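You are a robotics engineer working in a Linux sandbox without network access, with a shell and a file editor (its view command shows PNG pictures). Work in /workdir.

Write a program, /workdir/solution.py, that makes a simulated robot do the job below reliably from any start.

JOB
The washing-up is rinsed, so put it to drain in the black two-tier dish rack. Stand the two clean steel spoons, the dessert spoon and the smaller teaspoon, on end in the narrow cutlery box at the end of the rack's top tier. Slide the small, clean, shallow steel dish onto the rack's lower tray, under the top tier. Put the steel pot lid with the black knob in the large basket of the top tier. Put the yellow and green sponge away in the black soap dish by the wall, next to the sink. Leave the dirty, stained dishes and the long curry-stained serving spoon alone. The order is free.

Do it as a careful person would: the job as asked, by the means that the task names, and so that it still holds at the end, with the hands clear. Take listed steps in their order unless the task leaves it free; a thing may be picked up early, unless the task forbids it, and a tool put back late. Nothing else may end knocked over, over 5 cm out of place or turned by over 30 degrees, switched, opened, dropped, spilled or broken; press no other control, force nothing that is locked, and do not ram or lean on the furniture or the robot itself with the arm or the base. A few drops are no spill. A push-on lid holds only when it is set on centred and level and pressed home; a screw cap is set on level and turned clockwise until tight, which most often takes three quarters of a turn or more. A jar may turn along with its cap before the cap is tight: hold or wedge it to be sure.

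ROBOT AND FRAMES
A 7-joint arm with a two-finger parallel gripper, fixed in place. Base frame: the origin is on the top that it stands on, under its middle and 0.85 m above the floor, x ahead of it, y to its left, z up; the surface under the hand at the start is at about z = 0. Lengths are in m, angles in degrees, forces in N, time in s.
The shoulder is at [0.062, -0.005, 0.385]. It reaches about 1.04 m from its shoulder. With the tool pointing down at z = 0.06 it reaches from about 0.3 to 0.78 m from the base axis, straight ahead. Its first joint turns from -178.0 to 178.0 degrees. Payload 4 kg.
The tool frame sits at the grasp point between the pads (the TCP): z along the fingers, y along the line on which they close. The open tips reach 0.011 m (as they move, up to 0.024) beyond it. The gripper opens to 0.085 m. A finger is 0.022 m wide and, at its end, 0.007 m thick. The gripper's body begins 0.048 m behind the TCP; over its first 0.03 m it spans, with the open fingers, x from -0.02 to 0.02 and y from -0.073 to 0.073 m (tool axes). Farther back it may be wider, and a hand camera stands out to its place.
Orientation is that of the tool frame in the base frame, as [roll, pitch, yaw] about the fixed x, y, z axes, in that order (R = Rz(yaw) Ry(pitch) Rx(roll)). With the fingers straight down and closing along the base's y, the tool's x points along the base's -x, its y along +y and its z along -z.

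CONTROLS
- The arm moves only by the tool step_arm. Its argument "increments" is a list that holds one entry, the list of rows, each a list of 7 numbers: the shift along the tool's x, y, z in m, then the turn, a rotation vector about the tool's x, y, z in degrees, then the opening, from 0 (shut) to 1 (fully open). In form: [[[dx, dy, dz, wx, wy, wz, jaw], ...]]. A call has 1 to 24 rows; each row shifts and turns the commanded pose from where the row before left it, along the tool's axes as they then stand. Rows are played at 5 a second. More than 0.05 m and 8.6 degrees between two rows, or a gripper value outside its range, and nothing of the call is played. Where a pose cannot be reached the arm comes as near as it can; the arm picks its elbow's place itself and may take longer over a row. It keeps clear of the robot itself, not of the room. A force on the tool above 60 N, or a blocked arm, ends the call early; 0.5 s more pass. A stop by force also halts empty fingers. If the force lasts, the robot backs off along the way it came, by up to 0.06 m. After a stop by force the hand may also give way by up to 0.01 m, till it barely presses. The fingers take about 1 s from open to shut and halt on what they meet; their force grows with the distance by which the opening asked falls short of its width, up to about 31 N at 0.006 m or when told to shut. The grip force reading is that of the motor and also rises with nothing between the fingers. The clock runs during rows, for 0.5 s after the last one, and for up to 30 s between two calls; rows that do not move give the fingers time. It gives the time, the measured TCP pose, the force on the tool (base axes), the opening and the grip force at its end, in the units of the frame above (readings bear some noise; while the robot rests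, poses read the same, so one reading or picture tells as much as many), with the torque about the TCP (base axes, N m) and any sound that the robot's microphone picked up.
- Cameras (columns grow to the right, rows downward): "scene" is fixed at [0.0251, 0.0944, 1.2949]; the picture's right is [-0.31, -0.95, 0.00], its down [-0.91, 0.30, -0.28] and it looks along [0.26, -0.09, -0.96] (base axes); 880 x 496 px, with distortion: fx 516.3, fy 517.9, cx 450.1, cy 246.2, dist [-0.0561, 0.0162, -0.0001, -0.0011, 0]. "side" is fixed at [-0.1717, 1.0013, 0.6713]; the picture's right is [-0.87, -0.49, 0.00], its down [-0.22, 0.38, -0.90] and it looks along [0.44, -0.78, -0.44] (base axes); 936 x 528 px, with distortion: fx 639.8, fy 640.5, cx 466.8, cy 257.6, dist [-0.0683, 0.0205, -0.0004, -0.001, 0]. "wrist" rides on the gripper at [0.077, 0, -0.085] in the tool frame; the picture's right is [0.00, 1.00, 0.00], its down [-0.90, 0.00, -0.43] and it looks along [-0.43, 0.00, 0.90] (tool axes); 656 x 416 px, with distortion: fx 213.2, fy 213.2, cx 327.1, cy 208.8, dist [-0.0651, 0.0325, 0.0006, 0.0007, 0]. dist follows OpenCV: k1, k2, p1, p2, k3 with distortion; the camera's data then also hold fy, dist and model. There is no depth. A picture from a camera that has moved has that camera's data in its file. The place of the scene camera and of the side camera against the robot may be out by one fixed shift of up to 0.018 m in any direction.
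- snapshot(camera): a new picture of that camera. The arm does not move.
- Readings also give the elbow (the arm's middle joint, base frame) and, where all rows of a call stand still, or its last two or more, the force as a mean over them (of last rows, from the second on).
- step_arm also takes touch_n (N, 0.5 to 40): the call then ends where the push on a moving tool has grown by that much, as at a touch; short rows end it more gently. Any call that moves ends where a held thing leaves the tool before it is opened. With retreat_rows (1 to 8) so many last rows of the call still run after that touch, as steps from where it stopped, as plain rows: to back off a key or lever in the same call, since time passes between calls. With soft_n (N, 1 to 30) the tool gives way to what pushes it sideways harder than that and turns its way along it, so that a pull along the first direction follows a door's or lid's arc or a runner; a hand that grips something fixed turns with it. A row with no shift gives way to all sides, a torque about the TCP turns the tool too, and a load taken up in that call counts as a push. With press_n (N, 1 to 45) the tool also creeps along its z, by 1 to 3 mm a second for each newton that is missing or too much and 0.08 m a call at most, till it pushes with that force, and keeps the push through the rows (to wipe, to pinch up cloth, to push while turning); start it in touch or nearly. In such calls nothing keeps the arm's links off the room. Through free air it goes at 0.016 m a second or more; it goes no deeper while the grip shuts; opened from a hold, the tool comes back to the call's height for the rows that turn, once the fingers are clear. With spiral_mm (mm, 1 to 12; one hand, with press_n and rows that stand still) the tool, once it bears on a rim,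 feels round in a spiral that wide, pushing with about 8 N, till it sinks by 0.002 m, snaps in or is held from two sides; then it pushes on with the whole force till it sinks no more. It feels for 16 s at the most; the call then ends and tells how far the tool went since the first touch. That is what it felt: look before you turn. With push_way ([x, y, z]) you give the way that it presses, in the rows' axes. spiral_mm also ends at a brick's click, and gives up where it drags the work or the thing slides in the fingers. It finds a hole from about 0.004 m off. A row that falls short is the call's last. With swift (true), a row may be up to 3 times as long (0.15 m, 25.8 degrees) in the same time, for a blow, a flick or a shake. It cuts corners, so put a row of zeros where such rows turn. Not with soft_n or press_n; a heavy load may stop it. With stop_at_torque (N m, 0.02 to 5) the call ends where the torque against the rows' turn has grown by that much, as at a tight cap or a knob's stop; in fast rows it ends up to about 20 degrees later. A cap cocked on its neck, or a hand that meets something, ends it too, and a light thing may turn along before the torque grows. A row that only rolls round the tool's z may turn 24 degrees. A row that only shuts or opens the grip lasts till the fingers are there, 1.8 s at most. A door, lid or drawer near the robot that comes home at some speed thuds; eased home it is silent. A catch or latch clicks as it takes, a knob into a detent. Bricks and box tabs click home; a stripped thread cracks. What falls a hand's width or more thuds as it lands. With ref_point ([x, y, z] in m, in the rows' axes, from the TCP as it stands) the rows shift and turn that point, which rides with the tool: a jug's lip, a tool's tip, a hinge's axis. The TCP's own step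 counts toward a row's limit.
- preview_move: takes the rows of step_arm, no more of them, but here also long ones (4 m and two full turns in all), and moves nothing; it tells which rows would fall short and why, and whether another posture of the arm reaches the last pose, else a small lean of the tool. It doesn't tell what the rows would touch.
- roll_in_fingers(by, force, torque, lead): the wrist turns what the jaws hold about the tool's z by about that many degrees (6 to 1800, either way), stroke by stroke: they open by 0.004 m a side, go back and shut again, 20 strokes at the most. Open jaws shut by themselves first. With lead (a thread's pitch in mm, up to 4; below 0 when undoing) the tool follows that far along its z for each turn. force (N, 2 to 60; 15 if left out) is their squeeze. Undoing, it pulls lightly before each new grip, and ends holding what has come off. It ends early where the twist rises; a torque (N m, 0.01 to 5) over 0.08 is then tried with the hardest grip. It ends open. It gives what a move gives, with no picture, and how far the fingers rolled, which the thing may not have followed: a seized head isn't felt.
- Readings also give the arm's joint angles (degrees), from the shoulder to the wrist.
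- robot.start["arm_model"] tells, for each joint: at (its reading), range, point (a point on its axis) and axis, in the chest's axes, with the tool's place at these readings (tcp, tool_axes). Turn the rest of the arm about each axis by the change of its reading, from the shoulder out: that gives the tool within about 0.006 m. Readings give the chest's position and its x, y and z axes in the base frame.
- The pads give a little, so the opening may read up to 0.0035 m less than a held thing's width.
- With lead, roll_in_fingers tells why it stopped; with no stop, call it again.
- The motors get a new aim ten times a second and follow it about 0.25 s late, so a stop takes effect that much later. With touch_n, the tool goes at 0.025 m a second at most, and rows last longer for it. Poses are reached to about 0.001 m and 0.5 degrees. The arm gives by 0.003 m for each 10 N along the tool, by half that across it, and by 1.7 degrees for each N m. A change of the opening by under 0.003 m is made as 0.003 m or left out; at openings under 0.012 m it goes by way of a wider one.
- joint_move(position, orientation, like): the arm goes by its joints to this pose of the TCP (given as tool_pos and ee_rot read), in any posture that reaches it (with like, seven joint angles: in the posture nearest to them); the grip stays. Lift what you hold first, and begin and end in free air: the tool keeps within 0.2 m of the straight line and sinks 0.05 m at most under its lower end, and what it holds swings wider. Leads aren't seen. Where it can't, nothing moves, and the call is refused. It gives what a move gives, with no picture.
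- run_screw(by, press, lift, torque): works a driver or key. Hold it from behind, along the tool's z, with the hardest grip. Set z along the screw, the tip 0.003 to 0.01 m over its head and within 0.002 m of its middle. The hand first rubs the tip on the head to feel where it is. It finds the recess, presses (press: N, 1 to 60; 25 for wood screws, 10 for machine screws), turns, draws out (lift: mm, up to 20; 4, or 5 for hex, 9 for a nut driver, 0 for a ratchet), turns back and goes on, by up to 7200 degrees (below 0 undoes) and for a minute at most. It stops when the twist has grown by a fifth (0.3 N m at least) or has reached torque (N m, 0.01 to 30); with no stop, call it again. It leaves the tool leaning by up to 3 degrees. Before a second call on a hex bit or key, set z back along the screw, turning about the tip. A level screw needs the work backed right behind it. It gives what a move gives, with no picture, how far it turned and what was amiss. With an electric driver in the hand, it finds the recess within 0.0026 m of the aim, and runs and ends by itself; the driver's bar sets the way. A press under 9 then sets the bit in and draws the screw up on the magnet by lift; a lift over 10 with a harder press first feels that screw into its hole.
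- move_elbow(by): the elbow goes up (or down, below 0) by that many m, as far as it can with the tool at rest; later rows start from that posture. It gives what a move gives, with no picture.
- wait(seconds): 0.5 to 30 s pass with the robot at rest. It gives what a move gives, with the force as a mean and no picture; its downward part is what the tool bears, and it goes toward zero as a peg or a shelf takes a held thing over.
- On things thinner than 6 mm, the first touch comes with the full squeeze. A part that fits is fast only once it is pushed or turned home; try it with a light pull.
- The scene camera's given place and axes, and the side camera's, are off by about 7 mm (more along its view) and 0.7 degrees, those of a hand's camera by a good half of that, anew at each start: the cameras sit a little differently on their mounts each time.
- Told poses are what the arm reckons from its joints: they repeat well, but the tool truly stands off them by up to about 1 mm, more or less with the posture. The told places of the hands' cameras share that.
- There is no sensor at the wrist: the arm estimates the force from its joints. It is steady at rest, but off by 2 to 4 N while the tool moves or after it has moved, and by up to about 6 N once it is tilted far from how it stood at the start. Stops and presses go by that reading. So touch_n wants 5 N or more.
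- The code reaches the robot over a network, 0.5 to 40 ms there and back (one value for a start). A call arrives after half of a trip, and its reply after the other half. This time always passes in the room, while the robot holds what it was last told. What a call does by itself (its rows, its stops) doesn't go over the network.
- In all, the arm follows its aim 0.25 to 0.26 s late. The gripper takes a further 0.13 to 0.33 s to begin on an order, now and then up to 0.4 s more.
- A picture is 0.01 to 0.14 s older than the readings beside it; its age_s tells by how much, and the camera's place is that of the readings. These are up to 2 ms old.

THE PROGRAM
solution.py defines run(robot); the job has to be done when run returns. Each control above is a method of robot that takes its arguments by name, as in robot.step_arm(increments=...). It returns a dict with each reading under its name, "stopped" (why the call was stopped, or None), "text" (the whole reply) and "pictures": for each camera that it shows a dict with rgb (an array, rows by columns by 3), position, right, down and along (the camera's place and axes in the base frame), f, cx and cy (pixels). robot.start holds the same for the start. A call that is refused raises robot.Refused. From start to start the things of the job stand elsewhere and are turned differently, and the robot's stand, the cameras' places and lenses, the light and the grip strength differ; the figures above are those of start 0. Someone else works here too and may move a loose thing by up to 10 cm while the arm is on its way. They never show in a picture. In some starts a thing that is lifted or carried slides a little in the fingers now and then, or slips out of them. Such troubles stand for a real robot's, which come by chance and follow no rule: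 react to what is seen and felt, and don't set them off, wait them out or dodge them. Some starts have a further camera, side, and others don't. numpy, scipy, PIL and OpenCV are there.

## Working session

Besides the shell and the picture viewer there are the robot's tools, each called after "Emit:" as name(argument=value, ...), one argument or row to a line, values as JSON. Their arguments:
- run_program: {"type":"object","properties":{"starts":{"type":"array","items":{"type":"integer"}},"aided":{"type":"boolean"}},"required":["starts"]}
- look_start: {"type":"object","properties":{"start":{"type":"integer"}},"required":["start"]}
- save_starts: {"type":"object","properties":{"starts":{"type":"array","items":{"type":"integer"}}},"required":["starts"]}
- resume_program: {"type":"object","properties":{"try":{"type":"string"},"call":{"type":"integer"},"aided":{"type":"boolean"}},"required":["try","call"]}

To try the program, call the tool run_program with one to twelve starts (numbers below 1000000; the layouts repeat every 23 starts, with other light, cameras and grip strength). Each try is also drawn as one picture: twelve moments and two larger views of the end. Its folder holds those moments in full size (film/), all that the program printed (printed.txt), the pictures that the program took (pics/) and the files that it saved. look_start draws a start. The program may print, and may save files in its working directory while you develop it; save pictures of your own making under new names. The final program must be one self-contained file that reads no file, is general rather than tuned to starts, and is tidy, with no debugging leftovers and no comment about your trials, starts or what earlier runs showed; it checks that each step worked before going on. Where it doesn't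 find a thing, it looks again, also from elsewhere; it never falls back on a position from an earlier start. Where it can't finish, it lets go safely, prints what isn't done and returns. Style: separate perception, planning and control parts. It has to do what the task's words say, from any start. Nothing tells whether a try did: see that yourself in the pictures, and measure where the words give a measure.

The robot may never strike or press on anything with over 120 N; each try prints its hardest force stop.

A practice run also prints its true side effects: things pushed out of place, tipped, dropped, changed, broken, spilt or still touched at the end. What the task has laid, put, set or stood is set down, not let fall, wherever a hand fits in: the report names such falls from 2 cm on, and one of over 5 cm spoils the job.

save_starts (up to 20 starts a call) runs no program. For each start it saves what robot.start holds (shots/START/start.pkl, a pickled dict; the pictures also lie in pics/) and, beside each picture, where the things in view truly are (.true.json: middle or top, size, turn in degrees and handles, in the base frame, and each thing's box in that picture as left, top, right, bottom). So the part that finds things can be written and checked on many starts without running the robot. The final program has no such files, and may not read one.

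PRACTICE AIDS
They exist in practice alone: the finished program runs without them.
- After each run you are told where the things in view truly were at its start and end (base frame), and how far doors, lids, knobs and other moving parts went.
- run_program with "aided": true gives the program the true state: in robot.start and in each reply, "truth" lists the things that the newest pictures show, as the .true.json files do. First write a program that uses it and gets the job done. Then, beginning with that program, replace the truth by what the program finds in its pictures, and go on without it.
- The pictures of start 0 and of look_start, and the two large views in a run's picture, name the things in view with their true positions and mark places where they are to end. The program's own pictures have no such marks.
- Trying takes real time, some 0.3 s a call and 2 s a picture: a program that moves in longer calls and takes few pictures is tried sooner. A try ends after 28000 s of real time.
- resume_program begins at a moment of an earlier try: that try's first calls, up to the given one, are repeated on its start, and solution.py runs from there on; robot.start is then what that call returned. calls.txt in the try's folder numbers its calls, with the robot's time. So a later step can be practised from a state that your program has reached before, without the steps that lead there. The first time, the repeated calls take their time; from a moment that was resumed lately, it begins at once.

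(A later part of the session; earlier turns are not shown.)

```bash
cd /workdir; cat dev/src/24_task.py dev/src/26_moves.py
```

```text
# Planning: the kitchen ----------------------------------------------------------------------------

def room_solids(back, right):
    """The counter and what is fixed to the walls, given the x of the back wall and the y of the right one."""
    corner = flat(back, right)
    return [box("counter", corner, (-3, 3), (-3, 3), (-1, 0)),
            box("wall", corner, (0, 1), (-3, 3), (0, 2)),
            box("wall", corner, (-3, 3), (-1, 0.008), (0, 2)),
            box("wall fittings", corner, (-0.752, -0.442), (-1, 0.028), (0.25, 0.57)),
            box("tap", corner, (-1.4, -1.0), (0, 0.253), (0, 0.45)),
            box("shelf", corner, (-0.327, 0), (0.693, 3), (0.675, 1)),
            box("shelf", corner, (-0.142, 0), (0.803, 3), (0.59, 1))]


def soap_solids(soap):
    return [box("soap dish", soap, (-0.157, 0.157), (-0.1, 0.1), (0, SOAP_TOP)),
            drum("bottle", place(soap, (-0.064, -0.013, 0)), 0.03, 0, 0.17)]


def rack_solids(rack):
    length = (-0.246, 0.246)
    solids = [box("tier floor", rack, (-0.119, 0.119), length, (0.175, TIER_FLOOR)),
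              box("tray floor", rack, (-0.14, 0.14), length, (0, TRAY_FLOOR)),
              box("ribs", rack, (-0.045, 0.045), (-0.22, 0.12), (TIER_FLOOR, RIB_TOP)),
              box("rack", rack, (-0.13, 0.13), (DIVIDER - 0.007, DIVIDER), (TIER_FLOOR, 0.271))]
    for s in (-1, 1):
        solids += [box("rack", rack, (s * 0.122, s * 0.128), length, (0.175, 0.22)),
                   box("rack", rack, (s * 0.126, s * 0.133), length, (0.21, RACK_TOP)),
                   box("rack", rack, (s * 0.13, s * 0.146), length, (0.252, RACK_TOP)),
                   box("rack", rack, (-0.146, 0.146), (s * 0.223, s * 0.246), (0, 0.22)),
                   box("rack", rack, (-0.146, 0.146), (s * 0.228, s * 0.246), (0.21, RACK_TOP)),
                   box("tray rim", rack, (s * 0.129, s * 0.146), length, (0, 0.047))]
    return solids


def footing(name, pose):
    """The level frame on the ground under a thing, which may lie askew or upside down."""
    spheres = thing_spheres(name)
    lowest = (place(pose, spheres[:, :3])[:, 2] - spheres[:, 3]).min()
    return flat(*pose[:2, 3], yaw_of(pose), lowest if lowest > 0.008 else 0)


def thing_solids(name, pose):
    """The room that a thing takes up."""
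    level = footing(name, pose)
    centre, z = level[:3, 3], level[2, 3]
    if name == LID:
        return [drum(name, centre, radius, z, z + height)
                for radius, height in ((LID_RADIUS, 0.012), (0.07, 0.022), (0.021, LID_HEIGHT))]
    if name == DISH:
        return [drum(name, centre, DISH_RADIUS, z, z + DISH_HEIGHT)]
    if name == SPONGE:
        return [Solid(name, level, np.divide(SPONGE_SIZE[:2], 2), z, z + SPONGE_SIZE[2])]
    n = SPOON_LENGTH[name]
    if abs(pose[2, 0]) > 0.5:
        shaft = place(pose, np.outer(np.linspace(-0.5, 0.3, 7), n * X))
        return [drum(name, p, 0.011, p[2] - 0.025, p[2] + 0.003) for p in shaft]
    return [box(name, level, (-0.5 * n, 0.2 * n), (-0.03 * n, 0.03 * n), (z, z + 0.12 * n)),
            box(name, level, (0.2 * n, 0.5 * n), (-0.1 * n, 0.1 * n), (z, z + 0.1 * n))]


def thing_spheres(name):
    """Spheres (x, y, z, radius) that outline a thing in its own frame."""
    def beads(radius, z, size, count):
        return np.c_[ring(radius - size, z, count), np.full(count, size)]

    if name == LID:
        return np.vstack([beads(LID_RADIUS, 0.007, 0.007, 30), beads(0.06, 0.01, 0.01, 10)])
    if name == DISH:
        return np.vstack([beads(DISH_RADIUS, 0.025, 0.005, 14), beads(0.04, 0.005, 0.005, 14)])
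    if name == SPONGE:
        return np.array([(x, y, z, 0.008) for x in np.linspace(-0.038, 0.038, 4)
                         for y in (-0.023, 0, 0.023) for z in (0.008, 0.024)])
    shape = SPOON_SHAPE * SPOON_LENGTH[name]
    edge = [(x, side * max(half - 0.003, 0), z, 0.003) for x, half, z in shape for side in (-1, 1)]
    return np.array(edge + [(0.33 * SPOON_LENGTH[name], 0, 0.008, 0.008)])


@dataclass
class World:
    """What is known of the kitchen: the walls, the rack, the soap dish, the things and other clutter."""
    back: float = 0.74
    right: float = -0.388
    rack: np.ndarray = None
    soap: np.ndarray = None
    things: dict = field(default_factory=dict)
    stowed: dict = field(default_factory=dict)
    clutter: list = field(default_factory=list)

    def solids(self):
        solids = room_solids(self.back, self.right) + self.clutter
        if self.rack is None:
            solids.append(box("rack", np.eye(4), (0.36, 1), (-1, 0.13), (0, 0.28)))
        else:
            solids += rack_solids(self.rack)
        if self.soap is None:
            solids.append(box("soap dish", np.eye(4), (-0.2, 0.25), (-1, -0.17), (0, 0.18)))
            solids += room_solids(self.back, self.right - 0.07)
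        else:
            solids += soap_solids(self.soap)
        for name, pose in {**self.things, **self.stowed}.items():
            solids += thing_solids(name, pose)
        return solids


# Planning: grasps, places and the ways between them -----------------------------------------------

@dataclass
class Grasp:
    """The tool's pose in a thing's frame, the openings before and in the grip, and how awkward it is.
    Grasps of the same kind differ only by a turn that leaves the thing looking the same."""
    tool: np.ndarray
    opening: float
    closed: float
    cost: float
    kind: tuple

    def load(self, name):
        """The spheres that outline the held thing, in the tool frame."""
        spheres = thing_spheres(name)
        return np.c_[place(inv(self.tool), spheres[:, :3]), spheres[:, 3]]


@dataclass
class Berth:
    """The poses that a thing passes on its way to rest, and the solids that it may touch there."""
    way: list
    rests_on: tuple
    cost: float = 0.0

    def tool_poses(self, grasp):
        """The tool along the way to the thing's rest, and then drawn back from it."""
        poses = [pose @ grasp.tool for pose in self.way]
        return poses + [poses[-1] @ shift(z=-0.045)]


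@dataclass
class Transfer:
    """One move of a thing: the grasp, the tool's poses from above the thing to the berth, and the
    postures to begin in. It is final unless the thing is only laid down to be taken anew."""
    grasp: Grasp
    carry: list
    berth: Berth
    postures: np.ndarray

    @property
    def final(self):
        return "counter" not in self.berth.rests_on


LIFT = 0.07
SPOON_GRIP = {TEASPOON: -0.32, SPOON: -0.18}


def pinch(spot, orientation, depth, lowest=None, opening=0.0):
    """The tool's pose with the point that lies `depth` along it at a spot. With `lowest`, the pose is
    lifted or lowered so that the lowest corner of the fingertips is at that height."""
    tool = shift(*spot) @ orientation @ shift(z=-depth)
    if lowest is not None:
        corners = [(x, y * (opening / 2 + 0.005), fingertip(opening)) for x in (-0.011, 0.011) for y in (-1, 1)]
        tool = raised(tool, lowest - place(tool, corners)[:, 2].min())
    return tool


def grasps(name, pose, final):
    """Ways to take a thing, the best first. More of them will do where it is only moved on the counter."""
    found = []
    if name == LID:
        for heading, tilt in itertools.product(range(0, 360, 30), (0, -15, -30, -45)):
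            found.append(Grasp(pinch((0, 0, KNOB_LEVEL), hand(heading, tilt), 0.008), 0.07, 0, -tilt / 10, (tilt,)))
    elif name == DISH:
        for heading, side, tilt in itertools.product(range(0, 360, 20), (-1, 1), (50,) if final else (0, -25)):
            tool = pinch((0, side * 0.042, 0.027), hand(0, tilt, -side * 10), 0.009 if final else 0.006)
            found.append(Grasp(turn(Z, heading) @ raised(tool, 0.002 * final), 0.026, 0, abs(tilt) / 25, (tilt, side)))
    elif name == SPONGE:
        ways = (itertools.product((0, -15, 15, -30), (0,), (0,)) if final else
                itertools.product((0, -15, 15, -30, 30, -45, -60), (0, -12, 12), (0, -15, 15)))
        for (tilt, bank, skew), end in itertools.product(ways, (0, 180)):
            tool = pinch((0, 0, 0.016), hand(end + skew, tilt, bank), 0.006, 0.002, 0.06)
            cost = abs(tilt) / 30 + abs(bank) / 8 + abs(skew) / 10
            found.append(Grasp(tool, FULL_OPENING, 0.035, cost, (tilt, bank, skew)))
    else:
        ways = (itertools.product((SPOON_GRIP[name],), (180,), (-30, -20, -40)) if final else
                itertools.product((-0.1, 0.05, -0.3), (0, 180), (0, -15, 15, -30, 30, -45, -60)))
        for along, heading, tilt in ways:
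            spot = place(inv(footing(name, pose)) @ pose, spoon_point(name, along)) * [1, 1, 0]
            cost = abs(tilt + 28) / 20 if final else abs(tilt) / 20 + 6 * abs(along + 0.1)
            found.append(Grasp(pinch(spot, hand(heading, tilt), 0.02, 0.0003, 0.022), 0.022, 0, cost, (along, heading, tilt)))
    to_thing = inv(pose) @ footing(name, pose)
    return sorted((replace(grasp, tool=to_thing @ grasp.tool) for grasp in found), key=lambda grasp: grasp.cost)


def leaning_spoon(name, grasp, rack, x):
    """The way of a spoon into the cutlery box. It stands on the tip of its bowl, square to the end wall,
    and leans on that wall just a little, so that its foot does not slide."""
    def axes(line, side):
        side = unit(side - (side @ line) * line)
        return np.stack([line, side, np.cross(line, side)], 1)

    height, gap = RACK_TOP - TIER_FLOOR, 0.007
    foot = 0.03 if grasp.tool[2, 2] < 0 else 0.035
    tip, shaft = spoon_point(name, 0.5), spoon_point(name, 0.5 - height / SPOON_LENGTH[name])
    standing = frame((x, BOX_END - foot, TIER_FLOOR), axes(unit([0, foot - gap, height]), X))
    rest = rack @ standing @ inv(frame(tip, axes(unit(shaft - tip), grasp.tool[:3, 1])))
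    inward = frame(-0.012 * rack[:3, 1]) @ rest
    return [raised(inward, height + 0.022), raised(inward, 0.035), raised(rest, 0.018), rest]


def berths(name, grasp, world):
    """Ways to put a thing where the job wants it, when it is held in a certain grasp."""
    found, rack = [], world.rack
    held_yaw = yaw_of(grasp.tool @ hand())
    if name == LID:
        for heading in range(0, 360, 30):
            rest = rack @ flat(0, BASKET_MIDDLE, heading - held_yaw, RIB_TOP)
            found.append(Berth([raised(rest, 0.085), rest], ("ribs",)))
    elif name == DISH:
        for depth, y, heading in itertools.product((-0.066, -0.074), np.arange(-0.12, 0.17, 0.04), (-45, -30, -15, 0)):
            rest = rack @ flat(depth, y, heading - held_yaw, TRAY_FLOOR)
            back, out = -(rest @ grasp.tool)[:3, 2], -rack[:3, 0]
            offsets = (0.05 * back + 0.03 * out + 0.01 * Z, 0.028 * back, 0.008 * back, 0 * back)
            found.append(Berth([frame(offset) @ rest for offset in offsets], ("tray floor", "tray rim"),
                               -150 * (depth + 0.066) - 2 * y))
    elif name == SPONGE:
        for end, skew in itertools.product((0, 180), (0, -15, 15, -30, 30, 90)):
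            rest = world.soap @ SOAP_PAD @ flat(-0.003, 0.005, end + skew - yaw_of(SOAP_PAD))
            found.append(Berth([raised(rest, 0.065), rest], ("soap dish",), abs(skew) / 30))
    else:
        for x in np.arange(-0.093, 0.06, 0.012):
            cost = 30 * abs(x + (0.093 if name == TEASPOON else 0.021))
            found.append(Berth(leaning_spoon(name, grasp, rack, x), ("tier floor",), cost))
    return sorted(found, key=lambda berth: berth.cost)


def stages(name, pose):
    """Places on the open counter where a thing can be laid to be taken anew, the handiest first."""
    found, lying = [], inv(footing(name, pose)) @ pose
    yaws = {LID: range(0, 360, 90), DISH: range(0, 360, 90), SPONGE: range(0, 360, 45)}.get(name, (90, 60, 120))
    for x, y, yaw in itertools.product(np.arange(0.26, 0.55, 0.07), np.arange(0.3, 0.55, 0.07), yaws):
        rest = flat(x, y, yaw) @ lying
        cost = 8 * np.hypot(x - 0.38, y - 0.42) + (abs(yaw - 90) / 60 if name in SPOON_LENGTH else 0)
        found.append(Berth([raised(rest, 0.06), rest], ("counter",), cost))
    return sorted(found, key=lambda berth: berth.cost)


def lanes(name, lifted, entry, world):
    """Ways for the tool to carry a thing round the rack, as low as can be: lists of gates (x, y, z, part
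    of the tilting done). Every gate may be left out."""
    front, end = place(world.rack, (-RACK_HALF[0], RACK_HALF[1], 0))[:2]
    (x, y, high), low = entry[:3, 3], lifted[2, 3] + 0.01
    if name == LID:
        stops = [[(front - 0.07, end + 0.2, low, 0)],
                 [(front - dx, end + dy, high, 0) for dx in (0, 0.07, 0.14) for dy in (0.13, 0.2)]]
    elif name == DISH:
        stops = [[(0.3, end + 0.25, low, 0)],
                 [(front - dx, end + dy, low, 0) for dx in (0.06, 0.1, 0.14) for dy in (0.05, 0.13)]]
    elif name == SPONGE:
        stops = [[(front - dx, end + 0.1, low, 0) for dx in (0.1, 0.14)],
                 [(front - dx, y + 0.08, high, 0) for dx in (0.11, 0.15, 0.2)]]
    else:
        stops = [[(x - dx, end + dy, low, 0.1) for dx in (0, 0.12) for dy in (0.2, 0.3)],
                 [(x - dx, end + 0.15, high - 0.02, part) for dx in (0, 0.1) for part in (0.7, 1)]]
    return [[gate for gate in lane if gate] for lane in itertools.product(*([None] + gates for gates in stops))]


def swing_between(a, b):
    """By how many degrees the line on which the fingers close turns about the vertical from a to b."""
    return wrapped(yaw_of(b @ turn(Z, 90)) - yaw_of(a @ turn(Z, 90)))


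def carried(lifted, entry, gates, swing, early):
    """The tool's poses along a lane. It swings evenly on the way or, if early, by the first gate."""
    keys = np.array([(*lifted[:3, 3], 0), *gates, (*entry[:3, 3], 1)])
    way = np.r_[0, np.cumsum(np.linalg.norm(np.diff(keys[:, :3], axis=0), axis=1) + 1e-6)]
    keys = np.c_[keys, swing * np.minimum(way / way[1 if early else -1], 1)]
    tilt = Rot.from_matrix((inv(turn(Z, swing) @ lifted) @ entry)[:3, :3]).as_rotvec()
    per_row = [0.035] * 3 + [7.5 / (np.degrees(np.linalg.norm(tilt)) + 1e-6), 7.5]
    rows = [keys[:1]]
    for a, b in zip(keys, keys[1:]):
        steps = np.abs(b - a) / per_row
        rows.append(np.linspace(a, b, int(max(np.linalg.norm(steps[:3]), np.linalg.norm(steps[3:]))) + 2)[1:])
    rows = np.vstack(rows)
    poses = np.tile(np.eye(4), (len(rows), 1, 1))
    poses[:, :3, 3] = rows[:, :3]
    poses[:, :3, :3] = spin(Z, np.radians(rows[:, 4])) @ lifted[:3, :3] @ Rot.from_rotvec(rows[:, 3:4] * tilt).as_matrix()
    return list(poses)


class Strategy:
    """Chooses views, grasps and places that the arm can reach without touching anything else."""
    CLOSE_MARGIN = 0.004

    def __init__(self, planner, world):
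        self.planner, self.world = planner, world

    def gap(self, poses, spheres, skip=()):
        """The least gap between the room and spheres that ride on the tool through the poses."""
        at_end = self.planner.hand_gap(poses[-1:], spheres, skip).min()
        return at_end if at_end < 0 else self.planner.hand_gap(through(poses), spheres, skip).min()

    def judge(self, poses, opening, start, skip, pads_skip):
        """The cost of taking the hand through the poses, or None if it cannot be done."""
        pads, body = hand_spheres(opening)
        gap = self.gap(poses[:-1] if len(poses) > 2 else poses, body, skip)
        if gap > self.CLOSE_MARGIN:
            gap = min(gap, self.gap(poses, pads, skip + pads_skip))
        if gap <= self.CLOSE_MARGIN:
            return None
        costs = self.planner.entries(start, poses)[1]
        return 60 * max(0.015 - gap, 0) + costs[0] + 1 / len(costs) if len(costs) else None

    def viewpoint(self, eye, heading, start, tilt=-12):
        """A tool pose in free air that puts the camera at a point, or near it, with about that heading and tilt."""
        spheres = np.vstack(hand_spheres(FULL_OPENING))
        toward = unit((np.array([0.35, 0.3, 0]) - eye) * [1, 1, 0])
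        for by, aside, more in itertools.product((0, 0.03, 0.06, 0.1), (0, 25, -25, 60, -60, 100, -100), (0, 17, -13)):
            pose = shift(*(eye + by * toward)) @ hand(heading + aside, tilt + more) @ shift(*-CAMERA_SPOT)
            if self.planner.hand_gap([pose], spheres)[0] > 0.03 and len(self.planner.entries(start, [pose])[0]):
                return pose
        return None

    @staticmethod
    def workable(options, extra_cost, count):
        """Up to so many (cost, index) of the options that will do. Options come cheapest first, and those
        that cost much more than the first one that will do are not tried."""
        found = []
        for index, option in enumerate(options):
            if found and option.cost > options[found[0][1]].cost + (1.5 if len(found) < count else 0.01):
                break
            extra = extra_cost(option)
            if extra is not None:
                found.append((option.cost + extra, index))
        return sorted(found)[:count]

    def pick_cost(self, name, pose, grasp, start):
        grip = pose @ grasp.tool
        return self.judge([raised(grip, LIFT), grip], grasp.opening, start, (name,), ("counter",))

    def berth_cost(self, name, berth, grasp, start):
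        poses = berth.tool_poses(grasp)
        margin = 0.03 if "counter" in berth.rests_on else 0.001
        if self.gap(poses[:-1], grasp.load(name), (name, *berth.rests_on)) < margin:
            return None
        return self.judge(poses, grasp.opening, start, (name,), berth.rests_on)

    def connect(self, name, pose, grasp, berth, start):
        """A transfer with this grasp and berth by the lowest and shortest lane that works, or None."""
        grip, ending = pose @ grasp.tool, berth.tool_poses(grasp)
        lifted, spheres = raised(grip, LIFT), np.vstack([*hand_spheres(grasp.opening), grasp.load(name)])
        short, options = swing_between(lifted, ending[0]), []
        for gates in [[]] if "counter" in berth.rests_on else lanes(name, lifted, ending[0], self.world):
            for swing, early in itertools.product((short, short - 360 * np.sign(short)), (False, True)):
                if abs(swing) < 280 and (gates or not early):
                    carry = carried(lifted, ending[0], gates, swing, early)
                    gaps = self.planner.hand_gap(carry, spheres, (name,))
                    if gaps.min() > min(0.012, gaps[0] - 0.001, gaps[-1] - 0.001):
                        risk = sum(0.01 + 0.1 * p[2, 3] for p in carry) + 20 * np.maximum(0.03 - gaps, 0).sum()
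                        options.append((risk, swing, carry))
        misses = dict.fromkeys((swing for _, swing, _ in options), 0)
        for _, swing, carry in sorted(options, key=lambda option: option[0]):
            if misses[swing] < 6:
                postures, _ = self.planner.entries(start, [lifted, grip, *carry, *ending])
                if len(postures) > 1:
                    return Transfer(grasp, carry, berth, postures)
                misses[swing] += 1
        return None

    def transfers(self, name, pose, start, final):
        """Transfers of a thing to its place or else to the open counter, the best first."""
        options = grasps(name, pose, final)
        pairs, open_berths = [], {}
        for cost, index in self.workable(options, lambda grasp: self.pick_cost(name, pose, grasp, start), 8):
            grasp = options[index]
            places = berths(name, grasp, self.world) if final else stages(name, pose)
            kind = grasp.kind if final else index
            if kind not in open_berths:
                open_berths[kind] = self.workable(places, lambda b: self.berth_cost(name, b, grasp, start), 6 if final else 2)
            for extra, berth in ((extra, places[i]) for extra, i in open_berths[kind]):
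                swing = swing_between(pose @ grasp.tool, berth.way[0] @ grasp.tool)
                pairs.append((cost + extra + abs(swing) / 120, grasp, berth))
        for _, grasp, berth in sorted(pairs, key=lambda pair: pair[0])[:8]:
            transfer = self.connect(name, pose, grasp, berth, start)
            if transfer is not None:
                yield transfer

    def plan(self, name, start):
        """The next transfer for a thing, or None if there is none."""
        pose = self.world.things[name]
        for transfer in self.transfers(name, pose, start, final=True):
            return transfer
        for transfer in itertools.islice(self.transfers(name, pose, start, final=False), 3):
            if next(self.transfers(name, transfer.berth.way[-1], start, final=True), None):
                return transfer
        return None
```

```bash
cd /workdir; cat dev/p/lib.py dev/p/plan.py dev/p/dg.py dev/devlib.py; cat dev/src/30_arm.py; ls dev/src_v1 dev
```

```text
import sys,glob,pickle,time
sys.path.insert(0,'/workdir/dev')
from mont import mont
for f in ['00_head']+sorted(x.split('/')[-1][:-3] for x in glob.glob('/workdir/dev/src/[12]*.py')):
    exec(compile(open(f'/workdir/dev/src/{f}.py').read(),f,'exec'))
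exec(open('/workdir/dev/devlib.py').read())
def shots(run):
    return [s for s in pickle.load(open(glob.glob(f'/workdir/runs/{run}*/shots.pkl')[0],'rb')) if s['cam']=='wrist']
def view(s): return View(s['pic'],s['pose'],s['w'])
def tr(s): return {t['name']:t for t in s['truth'] or []}
def u8(a,lo=0,hi=1):
    a=np.clip((a-lo)/(hi-lo)*255,0,255).astype(np.uint8)
    return a if a.ndim==3 else cv2.cvtColor(a,cv2.COLOR_GRAY2BGR)
exec(open('/workdir/dev/p/lib.py').read())
import json
def load(i):
    st=pickle.load(open(f'/workdir/shots/{i}/start.pkl','rb')); T={}
    for c in st['pictures']:
        for t in json.load(open(f'/workdir/shots/{i}/pics/000_{c}.true.json'))['things']: T[t['name']]=t
    return Kinematics(st),truth_world(T)
q=np.radians([40,40,0,80,0,60,0])
def desc(n,W,t):
    c=np.array(t.carry); r=inv(W.rack)@t.berth.way[-1]
    return f"{len(c)}r{len(t.postures)}p"+('' if t.final else 'STAGE')+(f"@{r[0,3]:.3f}" if n in SPOON_LENGTH and t.final else f"@{r[0,3]:.3f},{r[1,3]:.2f},{yaw_of(t.berth.way[-1]@t.grasp.tool@hand()):.0f}" if n==DISH and t.final else '')
if __name__=='__main__':
  for i in map(int,sys.argv[1:]):
    K,W=load(i); P=Planner(K); S=Strategy(P,W); o=[]
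    for n in NAMES:
        P.solids=W.solids(); t0=time.time(); t=S.plan(n,q)
        if t is None: o.append(f'NONE({time.time()-t0:.0f}s)'); del W.things[n]; continue
        x=desc(n,W,t)
        if not t.final: W.things[n]=t.berth.way[-1]; P.solids=W.solids(); t=S.plan(n,q); x+='>'+desc(n,W,t)
        o.append(x+f'({time.time()-t0:.0f}s)')
        del W.things[n]; W.stowed[n]=t.berth.way[-1]
    print(i,*o,flush=True)
exec(open('/workdir/dev/p/plan.py').read().split("if __name__")[0])
K,W=load(int(sys.argv[1])); P=Planner(K); S=Strategy(P,W); P.solids=W.solids(); print(W.rack[:2,3])
def why(q,poses):
    out=[]
    for q0 in q:
        last=q0[None]; seq=through(poses,.04,8); r='ok'
        for i,p in enumerate(seq):
            m,miss=K.follow(last,p); sl=np.minimum(m-K.limits[:,0],K.limits[:,1]-m)[0]
            if miss[0]>.002: r='miss'
            elif sl.min()<P.LIMIT_SLACK: r=f'q{sl.argmin()+1}'
            elif m[0,5]<P.LIMIT_SLACK: r='flip'
            elif P.arm_gap(m)[0]<-.005: r='gap'
            elif abs(m-last).max()>.45: r='jump'
            if r!='ok': r+=f'@{i}/{len(seq)}'; break
            last=m
        out.append(r)
    return out
for n in (DISH,TEASPOON):
    pose=W.things[n]; G=grasps(n,pose,True); pk=S.workable(G,lambda g:S.pick_cost(n,pose,g,q),8); print(n,pose[:2,3],yaw_of(pose).round())
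    for c,i in pk[:4]:
        g=G[i]; Q=P.entries(q,[pose@g.tool])[0]; print('  pick',round(c,2),g.kind,round(yaw_of(pose@g.tool@hand())),len(Q),np.degrees(Q[0]).round())
    if not pk: continue
    g=G[pk[0][1]]; B=berths(n,g,W); bs=S.workable(B,lambda b:S.berth_cost(n,b,g,q),6)
    for c,i in bs[:4]:
        b=B[i]; Q=P.entries(q,b.tool_poses(g))[0]; print('  berth',round(c,2),(inv(W.rack)@b.way[-1])[:2,3],round(yaw_of(b.way[-1]@g.tool@hand())),len(Q),np.degrees(Q[0]).round(),np.degrees(Q[:,2]).round())
    if not bs:
        for b in B[:3]: e=b.tool_poses(g); print('   ',S.gap(e[:-1],g.load(n),(n,*b.rests_on)),why(K.postures(e[0]),e))
        continue
    b=B[bs[0][1]]; e=b.tool_poses(g); L=raised(pose@g.tool,LIFT)
    for gates in lanes(n,L,e[0],W)[-2:]:
        c=carried(L,e[0],gates,swing_between(L,e[0]),False); print('   gap',P.hand_gap(c,np.vstack([*hand_spheres(g.opening),g.load(n)]),(n,)).min().round(3),*why(K.postures(L),c+e))


import pickle
np.set_printoptions(precision=4,suppress=True,linewidth=170)
NAMES={LID:'pot lid',DISH:'steel chutney dish',SPONGE:'sponge',TEASPOON:'teaspoon',SPOON:'spoon'}
def truth_pose(T,n):
    t=T[NAMES[n]]; y=t.get('yaw')
    if y is None:
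        k=np.array(t['corners']);e=max([k[1]-k[0],k[2]-k[1]],key=lambda v:np.hypot(*v[:2]));y=np.degrees(np.arctan2(e[1],e[0]))
    return flat(*t['centre'][:2],0 if n in(LID,DISH) else y)
def truth_world(T,W=None):
    W=W or World()
    tray=T['dish rack lower tray']['top']; soap=T['black soap dish']; sx,sy=(soap['top'][:2] if 'top' in soap else np.add(soap['centre'][:2],(0.008,-0.001)))
    room=flat(sx-0.055,sy+0.284); W.rack=flat(*tray[:2]); W.soap=flat(sx-0.008,sy+0.001); W.back=0.802+room[0,3]; W.right=-0.403+room[1,3]
    W.clutter=[box('dirty',room,(0.36,0.8),(0.68,1.5),(0,0.045)),box('dirty',room,(0.2,0.8),(0.88,1.5),(0,0.15))]
    for n in NAMES:
        if NAMES[n] in T and n not in W.stowed and T[NAMES[n]]['centre'][2]<0.035: W.things[n]=truth_pose(T,n)
    return W
def tb(g):
    R=(g.tool@hand())[:3,:3]; e=Rot.from_matrix(R).as_euler('ZXY',degrees=True); return tuple(int(round(v)) for v in (e[0],-e[2],e[1]))


# Control: the arm ---------------------------------------------------------------------------------

class Trouble(Exception):
    """A step did not go as planned."""


class Arm:
    """Moves the robot and keeps track of its readings and of the pose that it was told to hold."""

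    def __init__(self, robot, planner):
        self.robot, self.planner = robot, planner
        self.opening = FULL_OPENING
        self.load = Load()
        self.note(robot.start)
        self.aim = self.pose

    def note(self, reply):
        self.pose = frame(reply["tool_pos"], Rot.from_euler("xyz", reply["ee_rot"], degrees=True).as_matrix())
        self.joints = np.radians(reply["joint angles"])
        self.width = reply["grip_width"]
        self.force = np.array(reply["wrist_force"], float)
        self.stopped = reply["stopped"]
        self.reply = reply

    def play(self, rows, **options):
        rows = [[*map(float, row), float(np.clip(self.opening / FULL_OPENING, 0, 1))] for row in rows]
        self.note(self.robot.step_arm(increments=[rows], **options))

    def glide(self, *poses, step=0.025, degrees=5.0, touch=None):
        """Moves straight through the poses. Returns False if a touch or anything else ended it early."""
        way = [self.aim]
        for pose in poses:
            way += between(way[-1], pose, step, degrees)
        steps = [inv(a) @ b for a, b in zip(way, way[1:])]
        rows = [[*s[:3, 3], *Rot.from_matrix(s[:3, :3]).as_rotvec(degrees=True)] for s in steps]
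        for first in range(0, len(rows), 24):
            self.play(rows[first:first + 24], **({"touch_n": touch} if touch else {}))
            if self.stopped:
                self.aim = self.pose
                return False
        self.aim = way[-1]
        return True

    def set_opening(self, opening, rows=1):
        self.opening = opening
        self.play([[0] * 6] * rows)
        if self.stopped:
            self.aim = self.pose

    def travel(self, goals):
        """Goes through free air to one of some postures, with the load as near upright as can be."""
        for seed, lean in enumerate((35, 60, 180, 180)):
            for goal in goals:
                way = self.planner.route(self.joints, goal, self.width, replace(self.load, lean=lean), seed)
                if way is None:
                    continue
                try:
                    for q in way:
                        self.swing(q)
                    return
                except self.robot.Refused as refusal:
                    print("REFUSED", refusal, np.degrees(self.joints).round(), np.degrees(q).round())
                    continue
        raise Trouble("no free way was found")

    def swing(self, q):
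        """Goes straight in joint space, in parts short enough for the tool not to stray or sink."""
        kin = self.planner.kin
        tcp = kin.forward(np.linspace(self.joints, q, 11))[0][:, 7]
        stray = np.linalg.norm(tcp - np.linspace(tcp[0], tcp[-1], 11), axis=1).max()
        if stray > 0.1 or tcp[:, 2].min() < min(tcp[0, 2], tcp[-1, 2]) - 0.03:
            self.swing((self.joints + q) / 2)
        pose = kin.pose(q)
        self.note(self.robot.joint_move(
            position=pose[:3, 3].tolist(), like=np.degrees(q).tolist(),
            orientation=Rot.from_matrix(pose[:3, :3]).as_euler("xyz", degrees=True).tolist()))
        self.aim = self.pose if self.stopped else pose
        if self.stopped:
            raise Trouble(self.stopped)

    def reach(self, *poses):
        """Travels to the first pose, in a posture from which the tool can go straight through the rest."""
        postures, _ = self.planner.entries(self.joints, poses)
        if not len(postures):
            raise Trouble("a pose is out of reach")
        other_wrist = postures[np.abs(postures - postures[0]).max(1) > 2]
        self.travel([postures[0], *other_wrist[:1]])
dev:
a1.py
a2.py
base.py
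base2.py
brief.py
cal.py
cam.py
devcls.py
devlib.py
e1.py
e10.py
e11.py
e2.py
e3.py
e4.py
e5.py
e6.py
e7.py
e8.py
e9.py
fake.py
fakeall.sh
he0.npy
kin.py
m1.png
m2.png
mk.sh
mont.py
p
src
src_v1
summ.py
summ.txt
summ2.py
t.py
t2.py
t3.py
t4.py
t5.py
t6.py
t7.py

dev/src_v1:
00_head.py
10_view.py
12_things.py
20_kin.py
22_plan.py
24_task.py
30_arm.py
```

```bash
cd /workdir; cat dev/src/10_view.py dev/src/12_things.py
```

```text
# Perception: pictures and the counter's pattern ---------------------------------------------------

def blur(image, sigma):
    return cv2.GaussianBlur(image, (0, 0), sigma)


def sample(image, uv, outside=0.0):
    """Bilinear samples of an image at pixel positions (..., 2)."""
    at = np.asarray(uv, np.float32).reshape(-1, 2)
    padded = np.resize(at, (-(-len(at) // 1024), 1024, 2))
    values = cv2.remap(image, padded, None, cv2.INTER_LINEAR, borderValue=(outside,) * 4)
    return values.reshape(-1, *image.shape[2:])[:len(at)].reshape(*np.shape(uv)[:-1], *image.shape[2:])


def nudge(numbers):
    """The small motion that six numbers stand for: a shift and a rotation vector."""
    return frame(numbers[:3], Rot.from_rotvec(numbers[3:6]).as_matrix())


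def adjust(misfit, count):
    """Numbers, each expected to be 0 +- 1, that best explain misfits of about 1 with some outliers."""
    numbers = np.zeros(count)
    for step in range(7):
        gaps = misfit(numbers)
        if step in (0, 3):
            slopes = np.stack([(misfit(numbers + 0.1 * e) - gaps) / 0.1 for e in np.eye(count)], 1)
        weighted = slopes.T / (1 + (gaps / max(16 / 2 ** step, 1)) ** 2)
        numbers -= np.linalg.solve(weighted @ slopes + np.eye(count), weighted @ gaps + numbers)
    return numbers


@dataclass
class Camera:
    """A camera's pose (x to the right, y down, z along its view) and lens (fx, fy, cx, cy, k1, k2, p1, p2)."""
    pose: np.ndarray
    lens: np.ndarray

    def project(self, points):
        """The pixels that show points; those behind the camera or far to its side get (-1000, -1000)."""
        fx, fy, cx, cy, k1, k2, p1, p2 = map(float, self.lens)
        x, y, z = np.moveaxis((np.asarray(points) - self.pose[:3, 3]) @ self.pose[:3, :3], -1, 0)
        ahead = z > 0.4 * np.hypot(x, y)
        x, y = x / np.where(ahead, z, 1), y / np.where(ahead, z, 1)
        r2 = x * x + y * y
        gain = 1 + r2 * (k1 + k2 * r2) + 2 * (p1 * y + p2 * x)
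        uv = np.stack([fx * (x * gain + p2 * r2) + cx, fy * (y * gain + p1 * r2) + cy], -1)
        return np.where(ahead[..., None], uv, -1000)

    def hit(self, uv, level=0.0):
        """The points at a height that pixels show."""
        fx, fy, cx, cy = self.lens[:4]
        xy = cv2.undistortPointsIter(np.array(uv, float).reshape(-1, 1, 2), np.array([[fx, 0, cx], [0, fy, cy], Z]),
                                     self.lens[4:], None, None, (cv2.TERM_CRITERIA_COUNT, 12, 0))[:, 0]
        rays = np.c_[xy, np.ones(len(xy))] @ self.pose[:3, :3].T
        return self.pose[:3, 3] + rays * (level - self.pose[2, 3]) / rays[:, 2:]

    def corrected(self, numbers):
        return Camera(self.pose @ nudge(numbers), self.lens)


class View:
    """A picture of the hand's camera, with the tool's pose and the opening of the fingers."""

    def __init__(self, picture, tool, opening):
        axes = np.array([picture[key] for key in ("right", "down", "along")], float).T
        lens = [picture["f"], picture["fy"], picture["cx"] - 0.5, picture["cy"] - 0.5, *picture["dist"][:4]]
        self.told = Camera(frame(picture["position"], Rot.from_matrix(axes).as_matrix()), np.array(lens, float))
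        self.tool, self.opening, self.rgb = tool, opening, np.asarray(picture["rgb"], np.uint8)
        self.grey = np.log(cv2.cvtColor(self.rgb, cv2.COLOR_RGB2GRAY).astype(np.float32) + 8)
        self.brightness = np.percentile(self.rgb.mean(2), 75)
        tone = blur(np.log(self.rgb.astype(np.float32) + 8), 0.6)
        self.slope_down, self.slope_across = np.gradient(tone, axis=(0, 1))
        self.camera = self.free = self.pattern = self.weight = self.lines = self.cover = None

    def seen_by(self, camera):
        """Sets the camera, marks the pixels that the hand leaves free, and maps the picture onto the counter."""
        self.camera = camera
        self.free = np.ones(self.grey.shape, np.float32)
        pads, body = hand_spheres(self.opening)
        corners = np.array(list(itertools.product((-0.9, 0.9), repeat=3)))
        links = body[:16].reshape(2, 2, 4, 4)
        for part in (pads[pads[:, 1] < 0], pads[pads[:, 1] > 0], links[:, 0], links[:, 1], body[16:19]):
            part = part.reshape(-1, 1, 4)
            uv = camera.project(place(self.tool, part[..., :3] + (part[..., 3:] + 0.001) * corners)).reshape(-1, 2)
            cv2.fillConvexPoly(self.free, cv2.convexHull(uv[uv[:, 0] > -1000].astype(np.int32)), 0)
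        self.free[-75:] = self.free[:2] = self.free[:, :2] = self.free[:, -2:] = 0

        uv = camera.project(cell_points()).astype(np.float32)
        down, across = np.gradient(uv[::4, ::4], 4, axis=(0, 1))
        area = np.abs(down[..., 0] * across[..., 1] - down[..., 1] * across[..., 0])
        fineness = cv2.resize(area / np.sqrt((down ** 2 + across ** 2).sum(2) / 2 + 1e-6), CELLS[::-1])
        glare = cv2.morphologyEx((self.rgb.max(2) > 235).astype(np.float32), cv2.MORPH_OPEN, np.ones((11, 11)))
        free = cv2.erode(cv2.remap(self.free * (1 - glare), uv, None, cv2.INTER_NEAREST), np.ones((5, 5)))
        self.weight = free * np.clip(2 * fineness - 0.7, 0, 1)
        sharp, soft = (cv2.remap(image, uv, None, cv2.INTER_LINEAR, borderMode=cv2.BORDER_REFLECT)
                       for image in (self.grey, blur(self.grey, 1)))
        grey = sharp + np.clip(fineness - 1.2, 0, 1) * (soft - sharp)
        pattern = blur(grey, 0.7) - blur(grey, 2.0)
        self.pattern = pattern / np.exp(0.5 * blur(np.log(blur(pattern ** 2, 2) + 0.02 ** 2), 10))
        dy, dx = np.gradient(self.pattern)
        xx, xy, yy = blur(dx * dx, 3), blur(dx * dy, 3), blur(dy * dy, 3)
        self.lines = np.clip(4 * np.hypot(xx - yy, 2 * xy) / (xx + yy + 0.01) - 2.2, 0, 1)
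        self.cover = np.maximum(self.lines, 0.4)

    def colours(self, points):
        """The colours at which points are seen, and whether they are."""
        uv = self.camera.project(points)
        return sample(self.rgb, uv).astype(np.float32), sample(self.free, uv)

    def edges(self, points, directions):
        """How plainly edges run through some points in some directions, from -1 to 1, and whether they are seen."""
        uv = self.camera.project(points)
        du, dv = np.moveaxis(unit(self.camera.project(points + 0.001 * directions) - uv)[..., None], -2, 0)
        down, across = sample(self.slope_down, uv), sample(self.slope_across, uv)
        over, along = ((du * down - dv * across) ** 2).mean(-1), ((du * across + dv * down) ** 2).mean(-1)
        return (over - 3 * along) / (over + 3 * along + 0.004) + 0.25, sample(self.free, uv)

    def covered(self, points):
        """How surely the counter behind some points is hidden, from 0 to 1, and what this view's word weighs."""
        eye = self.camera.pose[:3, 3]
        cells = cell_of(eye + (points - eye) * eye[2] / np.maximum(eye[2] - points[..., 2:], 1e-3))
        return sample(self.cover, cells), sample(self.weight, cells)


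CELL, CORNER, CELLS = 0.0015, np.array([-0.05, -0.4]), (580, 800)


def cell_points(level=0.0, every=1):
    """The grid on which the counter is mapped: x runs down its rows and y along its columns."""
    x, y = (first + CELL * np.arange(0, count, every) for first, count in zip(CORNER, CELLS))
    return np.stack(np.broadcast_arrays(x[:, None], y, level), -1)


def cell_of(points):
    return ((np.asarray(points)[..., :2] - CORNER) / CELL)[..., ::-1]


class Counter:
    """The speckles of the granite as all views show them. They serve to correct the camera's place,
    and to tell things from the counter: whatever lies there hides them."""
    MOUNT_ERROR = np.array([0.003, 0.003, 0.008] + [0.007] * 3)
    POSE_ERROR = np.array([0.0005] * 3 + [0.001] * 3)
    MATCH_ERROR = 0.0004

    def __init__(self):
        self.views = []
        self.correction = np.zeros(6)

    @staticmethod
    def matches(first, second, both, reach):
        """Points where two patterns show the same speckles: as the first and as the second has them."""
        half, found = 11, []
        rows, columns = np.nonzero(cv2.erode(both.astype(np.uint8), np.ones((2 * half + 1,) * 2))[::18, ::18])
        for i, j in zip(18 * rows, 18 * columns):
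            wide = half + reach
            if min(i, j) < wide or i + wide >= CELLS[0] or j + wide >= CELLS[1]:
                continue
            fit = cv2.matchTemplate(second[i - wide:i + wide + 1, j - wide:j + wide + 1],
                                    first[i - half:i + half + 1, j - half:j + half + 1], cv2.TM_CCOEFF_NORMED)
            u, v = np.unravel_index(fit.argmax(), fit.shape)
            if min(u, v) == 0 or max(u, v) == 2 * reach or fit[u, v] < 0.6:
                continue
            sides = np.array([[fit[u - 1, v], fit[u + 1, v]], [fit[u, v - 1], fit[u, v + 1]]])
            fraction = (sides[:, 0] - sides[:, 1]) / (2 * sides.sum(1) - 4 * fit[u, v] - 1e-9)
            found.append([(i, j), np.array([i + u, j + v]) - reach + fraction])
        spots = CORNER + CELL * np.reshape(found, (-1, 2, 2))
        return np.concatenate([spots, np.zeros((len(spots), 2, 1))], 2).transpose(1, 0, 2)

    def calibrate(self, views, reach):
        """Finds the error of the camera's mount and lens, and of each view's place, where views overlap."""
        for view in views:
            view.seen_by(view.told.corrected(self.correction))
        owners, pixels = [], []
        for (i, a), (j, b) in itertools.combinations(enumerate(views), 2):
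            here, there = self.matches(a.pattern, b.pattern, np.minimum(a.weight, b.weight) > 0.2, reach)
            owners += [(i, j)] * len(here)
            pixels += list(np.stack([a.camera.project(here), b.camera.project(there)], 1))
        owners, pixels = np.reshape(owners, (-1, 2)), np.reshape(pixels, (-1, 2, 2))

        def cameras(numbers):
            return [view.told.corrected(numbers[:6] * self.MOUNT_ERROR).corrected(own * self.POSE_ERROR)
                    for view, own in zip(views, numbers[6:].reshape(-1, 6))]

        def misfit(numbers):
            spots = np.zeros((len(owners), 2, 3))
            for i, camera in enumerate(cameras(numbers)):
                if (owners == i).any():
                    spots[owners == i] = camera.hit(pixels[owners == i])
            return (spots[:, 0, :2] - spots[:, 1, :2]).ravel() / self.MATCH_ERROR

        numbers = adjust(misfit, 6 + 6 * len(views))
        self.dbg = len(owners), np.median(abs(misfit(numbers))) * .4, abs(numbers[6:]).max()
        self.correction, self.views = numbers[:6] * self.MOUNT_ERROR, list(views)
        for view, camera in zip(views, cameras(numbers)):
            view.seen_by(camera)

    @staticmethod
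    def share(view):
        """What a view adds to the mosaic: its weighted pattern and the weight, which is small where it is covered."""
        weight = view.weight * (0.02 + (1 - view.cover) ** 4)
        return np.stack([weight * view.pattern, weight])

    def compare(self, views):
        """Marks as covered where each of some views differs from the mosaic of all the others."""
        total = sum(map(self.share, self.views))
        for view in list(views) * 2:
            total -= self.share(view)
            other = total[0] / (total[1] + 1e-3)
            power = np.minimum(blur(view.pattern ** 2 + other ** 2, 1.4), 1.5)
            view.cover = np.clip(1.4 * (blur((view.pattern - other) ** 2, 1.4) + 0.1) / (power + 0.1) - 0.4, view.lines, 1)
            total += self.share(view)

    def add(self, view):
        """Takes in a further view, after fitting it to the earlier ones."""
        camera = view.told.corrected(self.correction)
        view.seen_by(camera)
        pattern, weight = sum(map(self.share, self.views))
        here, there = self.matches(view.pattern, pattern / (weight + 1e-3), np.minimum(view.weight, weight) > 0.1, 4)
        if len(here) > 8:
            uv = camera.project(here)
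            numbers = adjust(lambda n: (camera.corrected(n * self.POSE_ERROR).hit(uv) - there)[:, :2].ravel()
                             / self.MATCH_ERROR, 6)
            view.seen_by(camera.corrected(numbers * self.POSE_ERROR))
            view.dbg = (len(here), np.median(abs(here-there)[:,:2])*1000, numbers)
        self.views.append(view)


# Perception: the things ---------------------------------------------------------------------------

def ring(radius, z, count=60):
    angles = np.arange(count) * 2 * np.pi / count
    return np.c_[radius * np.cos(angles), radius * np.sin(angles), np.full(count, z)]


def oblong(half_x, half_y, z, corner, count=80):
    """Evenly spaced points round a rectangle with rounded corners."""
    loop = ring(corner, z, 48) @ spin(Z, 0.06).T
    loop[:, :2] += np.sign(loop[:, :2]) * (half_x - corner, half_y - corner)
    return evenly(loop, count)


def evenly(loop, count):
    loop = np.vstack([loop, loop[:1]])
    way = np.r_[0, np.cumsum(np.linalg.norm(np.diff(loop, axis=0), axis=1))]
    return np.stack([np.interp(np.arange(count) * way[-1] / count, way, axis) for axis in loop.T], 1)


def directions(loop):
    return unit(np.roll(loop, -1, 0) - np.roll(loop, 1, 0))


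class Figure:
    """An outline in a thing's own frame, with points within and around it, and the thing's further edges."""

    def __init__(self, outline, *further, depths=(0.006, 0.014)):
        outward = unit(np.cross(directions(outline), Z))
        self.level = outline[:, 2].mean()
        self.within = np.vstack([outline - depth * outward for depth in depths] or [outline * [1, 0.5, 1]])
        self.around = np.vstack([outline + gap * outward for gap in (0.006, 0.011)])
        self.edges = np.vstack([outline, *further])
        self.directions = np.vstack([directions(loop) for loop in (outline, *further)])


def spoon_figure(name):
    shape = SPOON_SHAPE * SPOON_LENGTH[name]
    return Figure(evenly(np.vstack([shape * [1, -1, 1], shape[::-1]]), 130), depths=())


FIGURES = {LID: Figure(ring(LID_RADIUS, 0.003, 90), ring(KNOB_RADIUS, LID_HEIGHT - 0.002, 20), depths=(0.008, 0.02)),
           DISH: Figure(ring(0.0456, 0.028)),
           SPONGE: Figure(oblong(0.0465, 0.0313, 0.031, 0.006)),
           TEASPOON: spoon_figure(TEASPOON),
           SPOON: spoon_figure(SPOON),
           RACK: Figure(oblong(*RACK_HALF, 0.269, 0.028, 200)),
           SOAP_DISH: Figure(evenly(np.c_[SOAP_RIM, np.full(len(SOAP_RIM), SOAP_TOP)], 100),
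                             place(SOAP_PAD, oblong(0.0375, 0.045, 0, 0.002, 40)))}
YAWS = {LID: [0], DISH: [0], SPONGE: range(0, 180, 10), TEASPOON: range(0, 360, 5), SPOON: range(0, 360, 5),
        RACK: range(-20, 21, 2), SOAP_DISH: range(-30, 31, 5)}


def greenness(rgb):
    red, green, blue = np.moveaxis(rgb + 6, -1, 0)
    return np.clip((green / np.maximum(red, 0.8 * blue) - 1.15) / 0.25, 0, 1)


def yellowness(rgb):
    red, green, blue = np.moveaxis(rgb + 6, -1, 0)
    return np.clip((np.minimum(red, 1.5 * green) / blue - 2.3) / 0.7, 0, 1)


def mean_over(readings, axis=-1, doubt=3.0):
    """The weighted mean of (values, weights) from several views, drawn toward zero where little is seen."""
    readings = list(readings)
    return sum((v * w).sum(axis) for v, w in readings) / (sum(w.sum(axis) for _, w in readings) + doubt)


def presence(name, view, points):
    """How much points look as if they lay on a thing: by its colour or, for steel, as it hides the granite."""
    if name not in (SPONGE, RACK, SOAP_DISH):
        return view.covered(points)
    rgb, seen = view.colours(points)
    return greenness(rgb) if name == SPONGE else np.clip(1.2 - 1.5 * rgb.mean(-1) / view.brightness, 0, 1), seen


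def each_placed(poses, points):
    return points @ poses[:, :3, :3].transpose(0, 2, 1) + poses[:, None, :3, 3]


def contrast(name, views, poses):
    """For each pose, how much more the thing seems to be within its outline than around it."""
    within, around = each_placed(poses, FIGURES[name].within), each_placed(poses, FIGURES[name].around)
    return (mean_over((presence(name, view, within) for view in views), doubt=20)
            - mean_over(presence(name, view, around) for view in views))


def crispness(figure, views, poses):
    """For each pose, how plainly the figure's edges show."""
    points, along = each_placed(poses, figure.edges), figure.directions @ poses[:, :3, :3].transpose(0, 2, 1)
    return mean_over((view.edges(points, along) for view in views), doubt=10)


def climb(score, pose, spread, rounds=7, count=80):
    """The best pose near a given one, and its score. `spread` tells how far to search: along and about
    the pose's own axes, in metres and degrees."""
    rng = np.random.default_rng(0)
    middle, scale = np.zeros(6), np.array(spread) * [1, 1, 1, np.pi / 180, np.pi / 180, np.pi / 180]
    shape = np.eye(6)
    for _ in range(rounds):
        trials = middle + rng.normal(size=(count, 6)) @ np.linalg.cholesky(shape).T
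        steps = np.tile(np.eye(4), (count, 1, 1))
        steps[:, :3, 3], steps[:, :3, :3] = (trials * scale)[:, :3], Rot.from_rotvec((trials * scale)[:, 3:]).as_matrix()
        best = trials[np.argsort(-score(pose @ steps) + 0.003 * (trials ** 2).sum(1))[:count // 6]]
        shape = 0.2 * shape + 0.8 * (np.cov(best.T) + 0.3 * np.outer(best.mean(0) - middle, best.mean(0) - middle))
        middle = best.mean(0)
    pose = pose @ nudge(middle * scale)
    return pose, score(pose[None])[0]


def candidates(name, views, allowed, count):
    """Level poses at which a thing's outline best matches what the views show, from a search of all the counter."""
    figure, cell = FIGURES[name], 2 * CELL
    points = cell_points(figure.level, 2)
    found = mean_over(((value[..., None], weight[..., None]) for value, weight in
                       (presence(name, view, points) for view in views)), doubt=0.1).astype(np.float32)
    half = int(np.linalg.norm(figure.around, axis=1).max() / cell) + 2

    def stencil(marks, yaw):
        rows, columns = (np.round(place(turn(Z, yaw), marks)[:, :2] / cell).astype(int) + half).T
        kernel = np.zeros((2 * half + 1,) * 2, np.float32)
        np.add.at(kernel, (rows, columns), 1 / len(marks))
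        return kernel

    scores = np.array([cv2.filter2D(found, -1, stencil(figure.within, yaw) - stencil(figure.around, yaw),
                                    borderType=cv2.BORDER_REPLICATE) for yaw in YAWS[name]])
    best, poses = np.where(allowed(points), scores.max(0), -1), []
    for _ in range(count):
        i, j = np.unravel_index(best.argmax(), best.shape)
        poses.append(flat(*points[i, j, :2], YAWS[name][scores[:, i, j].argmax()]))
        best[np.linalg.norm(points - points[i, j], axis=2) < 0.04] = -1
    return poses


def settle(name, views, pose):
    """Fits a thing that lies level to the views. Returns its pose and how well it fits."""
    yaw = {LID: 0, DISH: 0, RACK: 0.4}.get(name, 1)
    pose, _ = climb(lambda poses: contrast(name, views, poses), pose, (0.005, 0.005, 0, 0, 0, 4 * yaw), 4, 48)
    return climb(lambda poses: 0.5 * contrast(name, views, poses) + crispness(FIGURES[name], views, poses),
                 pose, (0.003, 0.0025, 0, 0, 0, 1.5 * yaw), 6, 60)


def wall_foot(views, across, positions, stretch):
    """Where the counter meets a wall: the position along an axis (0 or 1) at which an edge best shows."""
    along = np.eye(3)[1 - across]
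    points = np.multiply.outer(positions, np.eye(3)[across])[:, None] + np.multiply.outer(stretch, along)
    strength = mean_over((view.edges(points, along) for view in views), doubt=30)
    return positions[strength.argmax()], strength.max(), np.sort(strength[abs(positions-positions[strength.argmax()])>.008])[-1]
```

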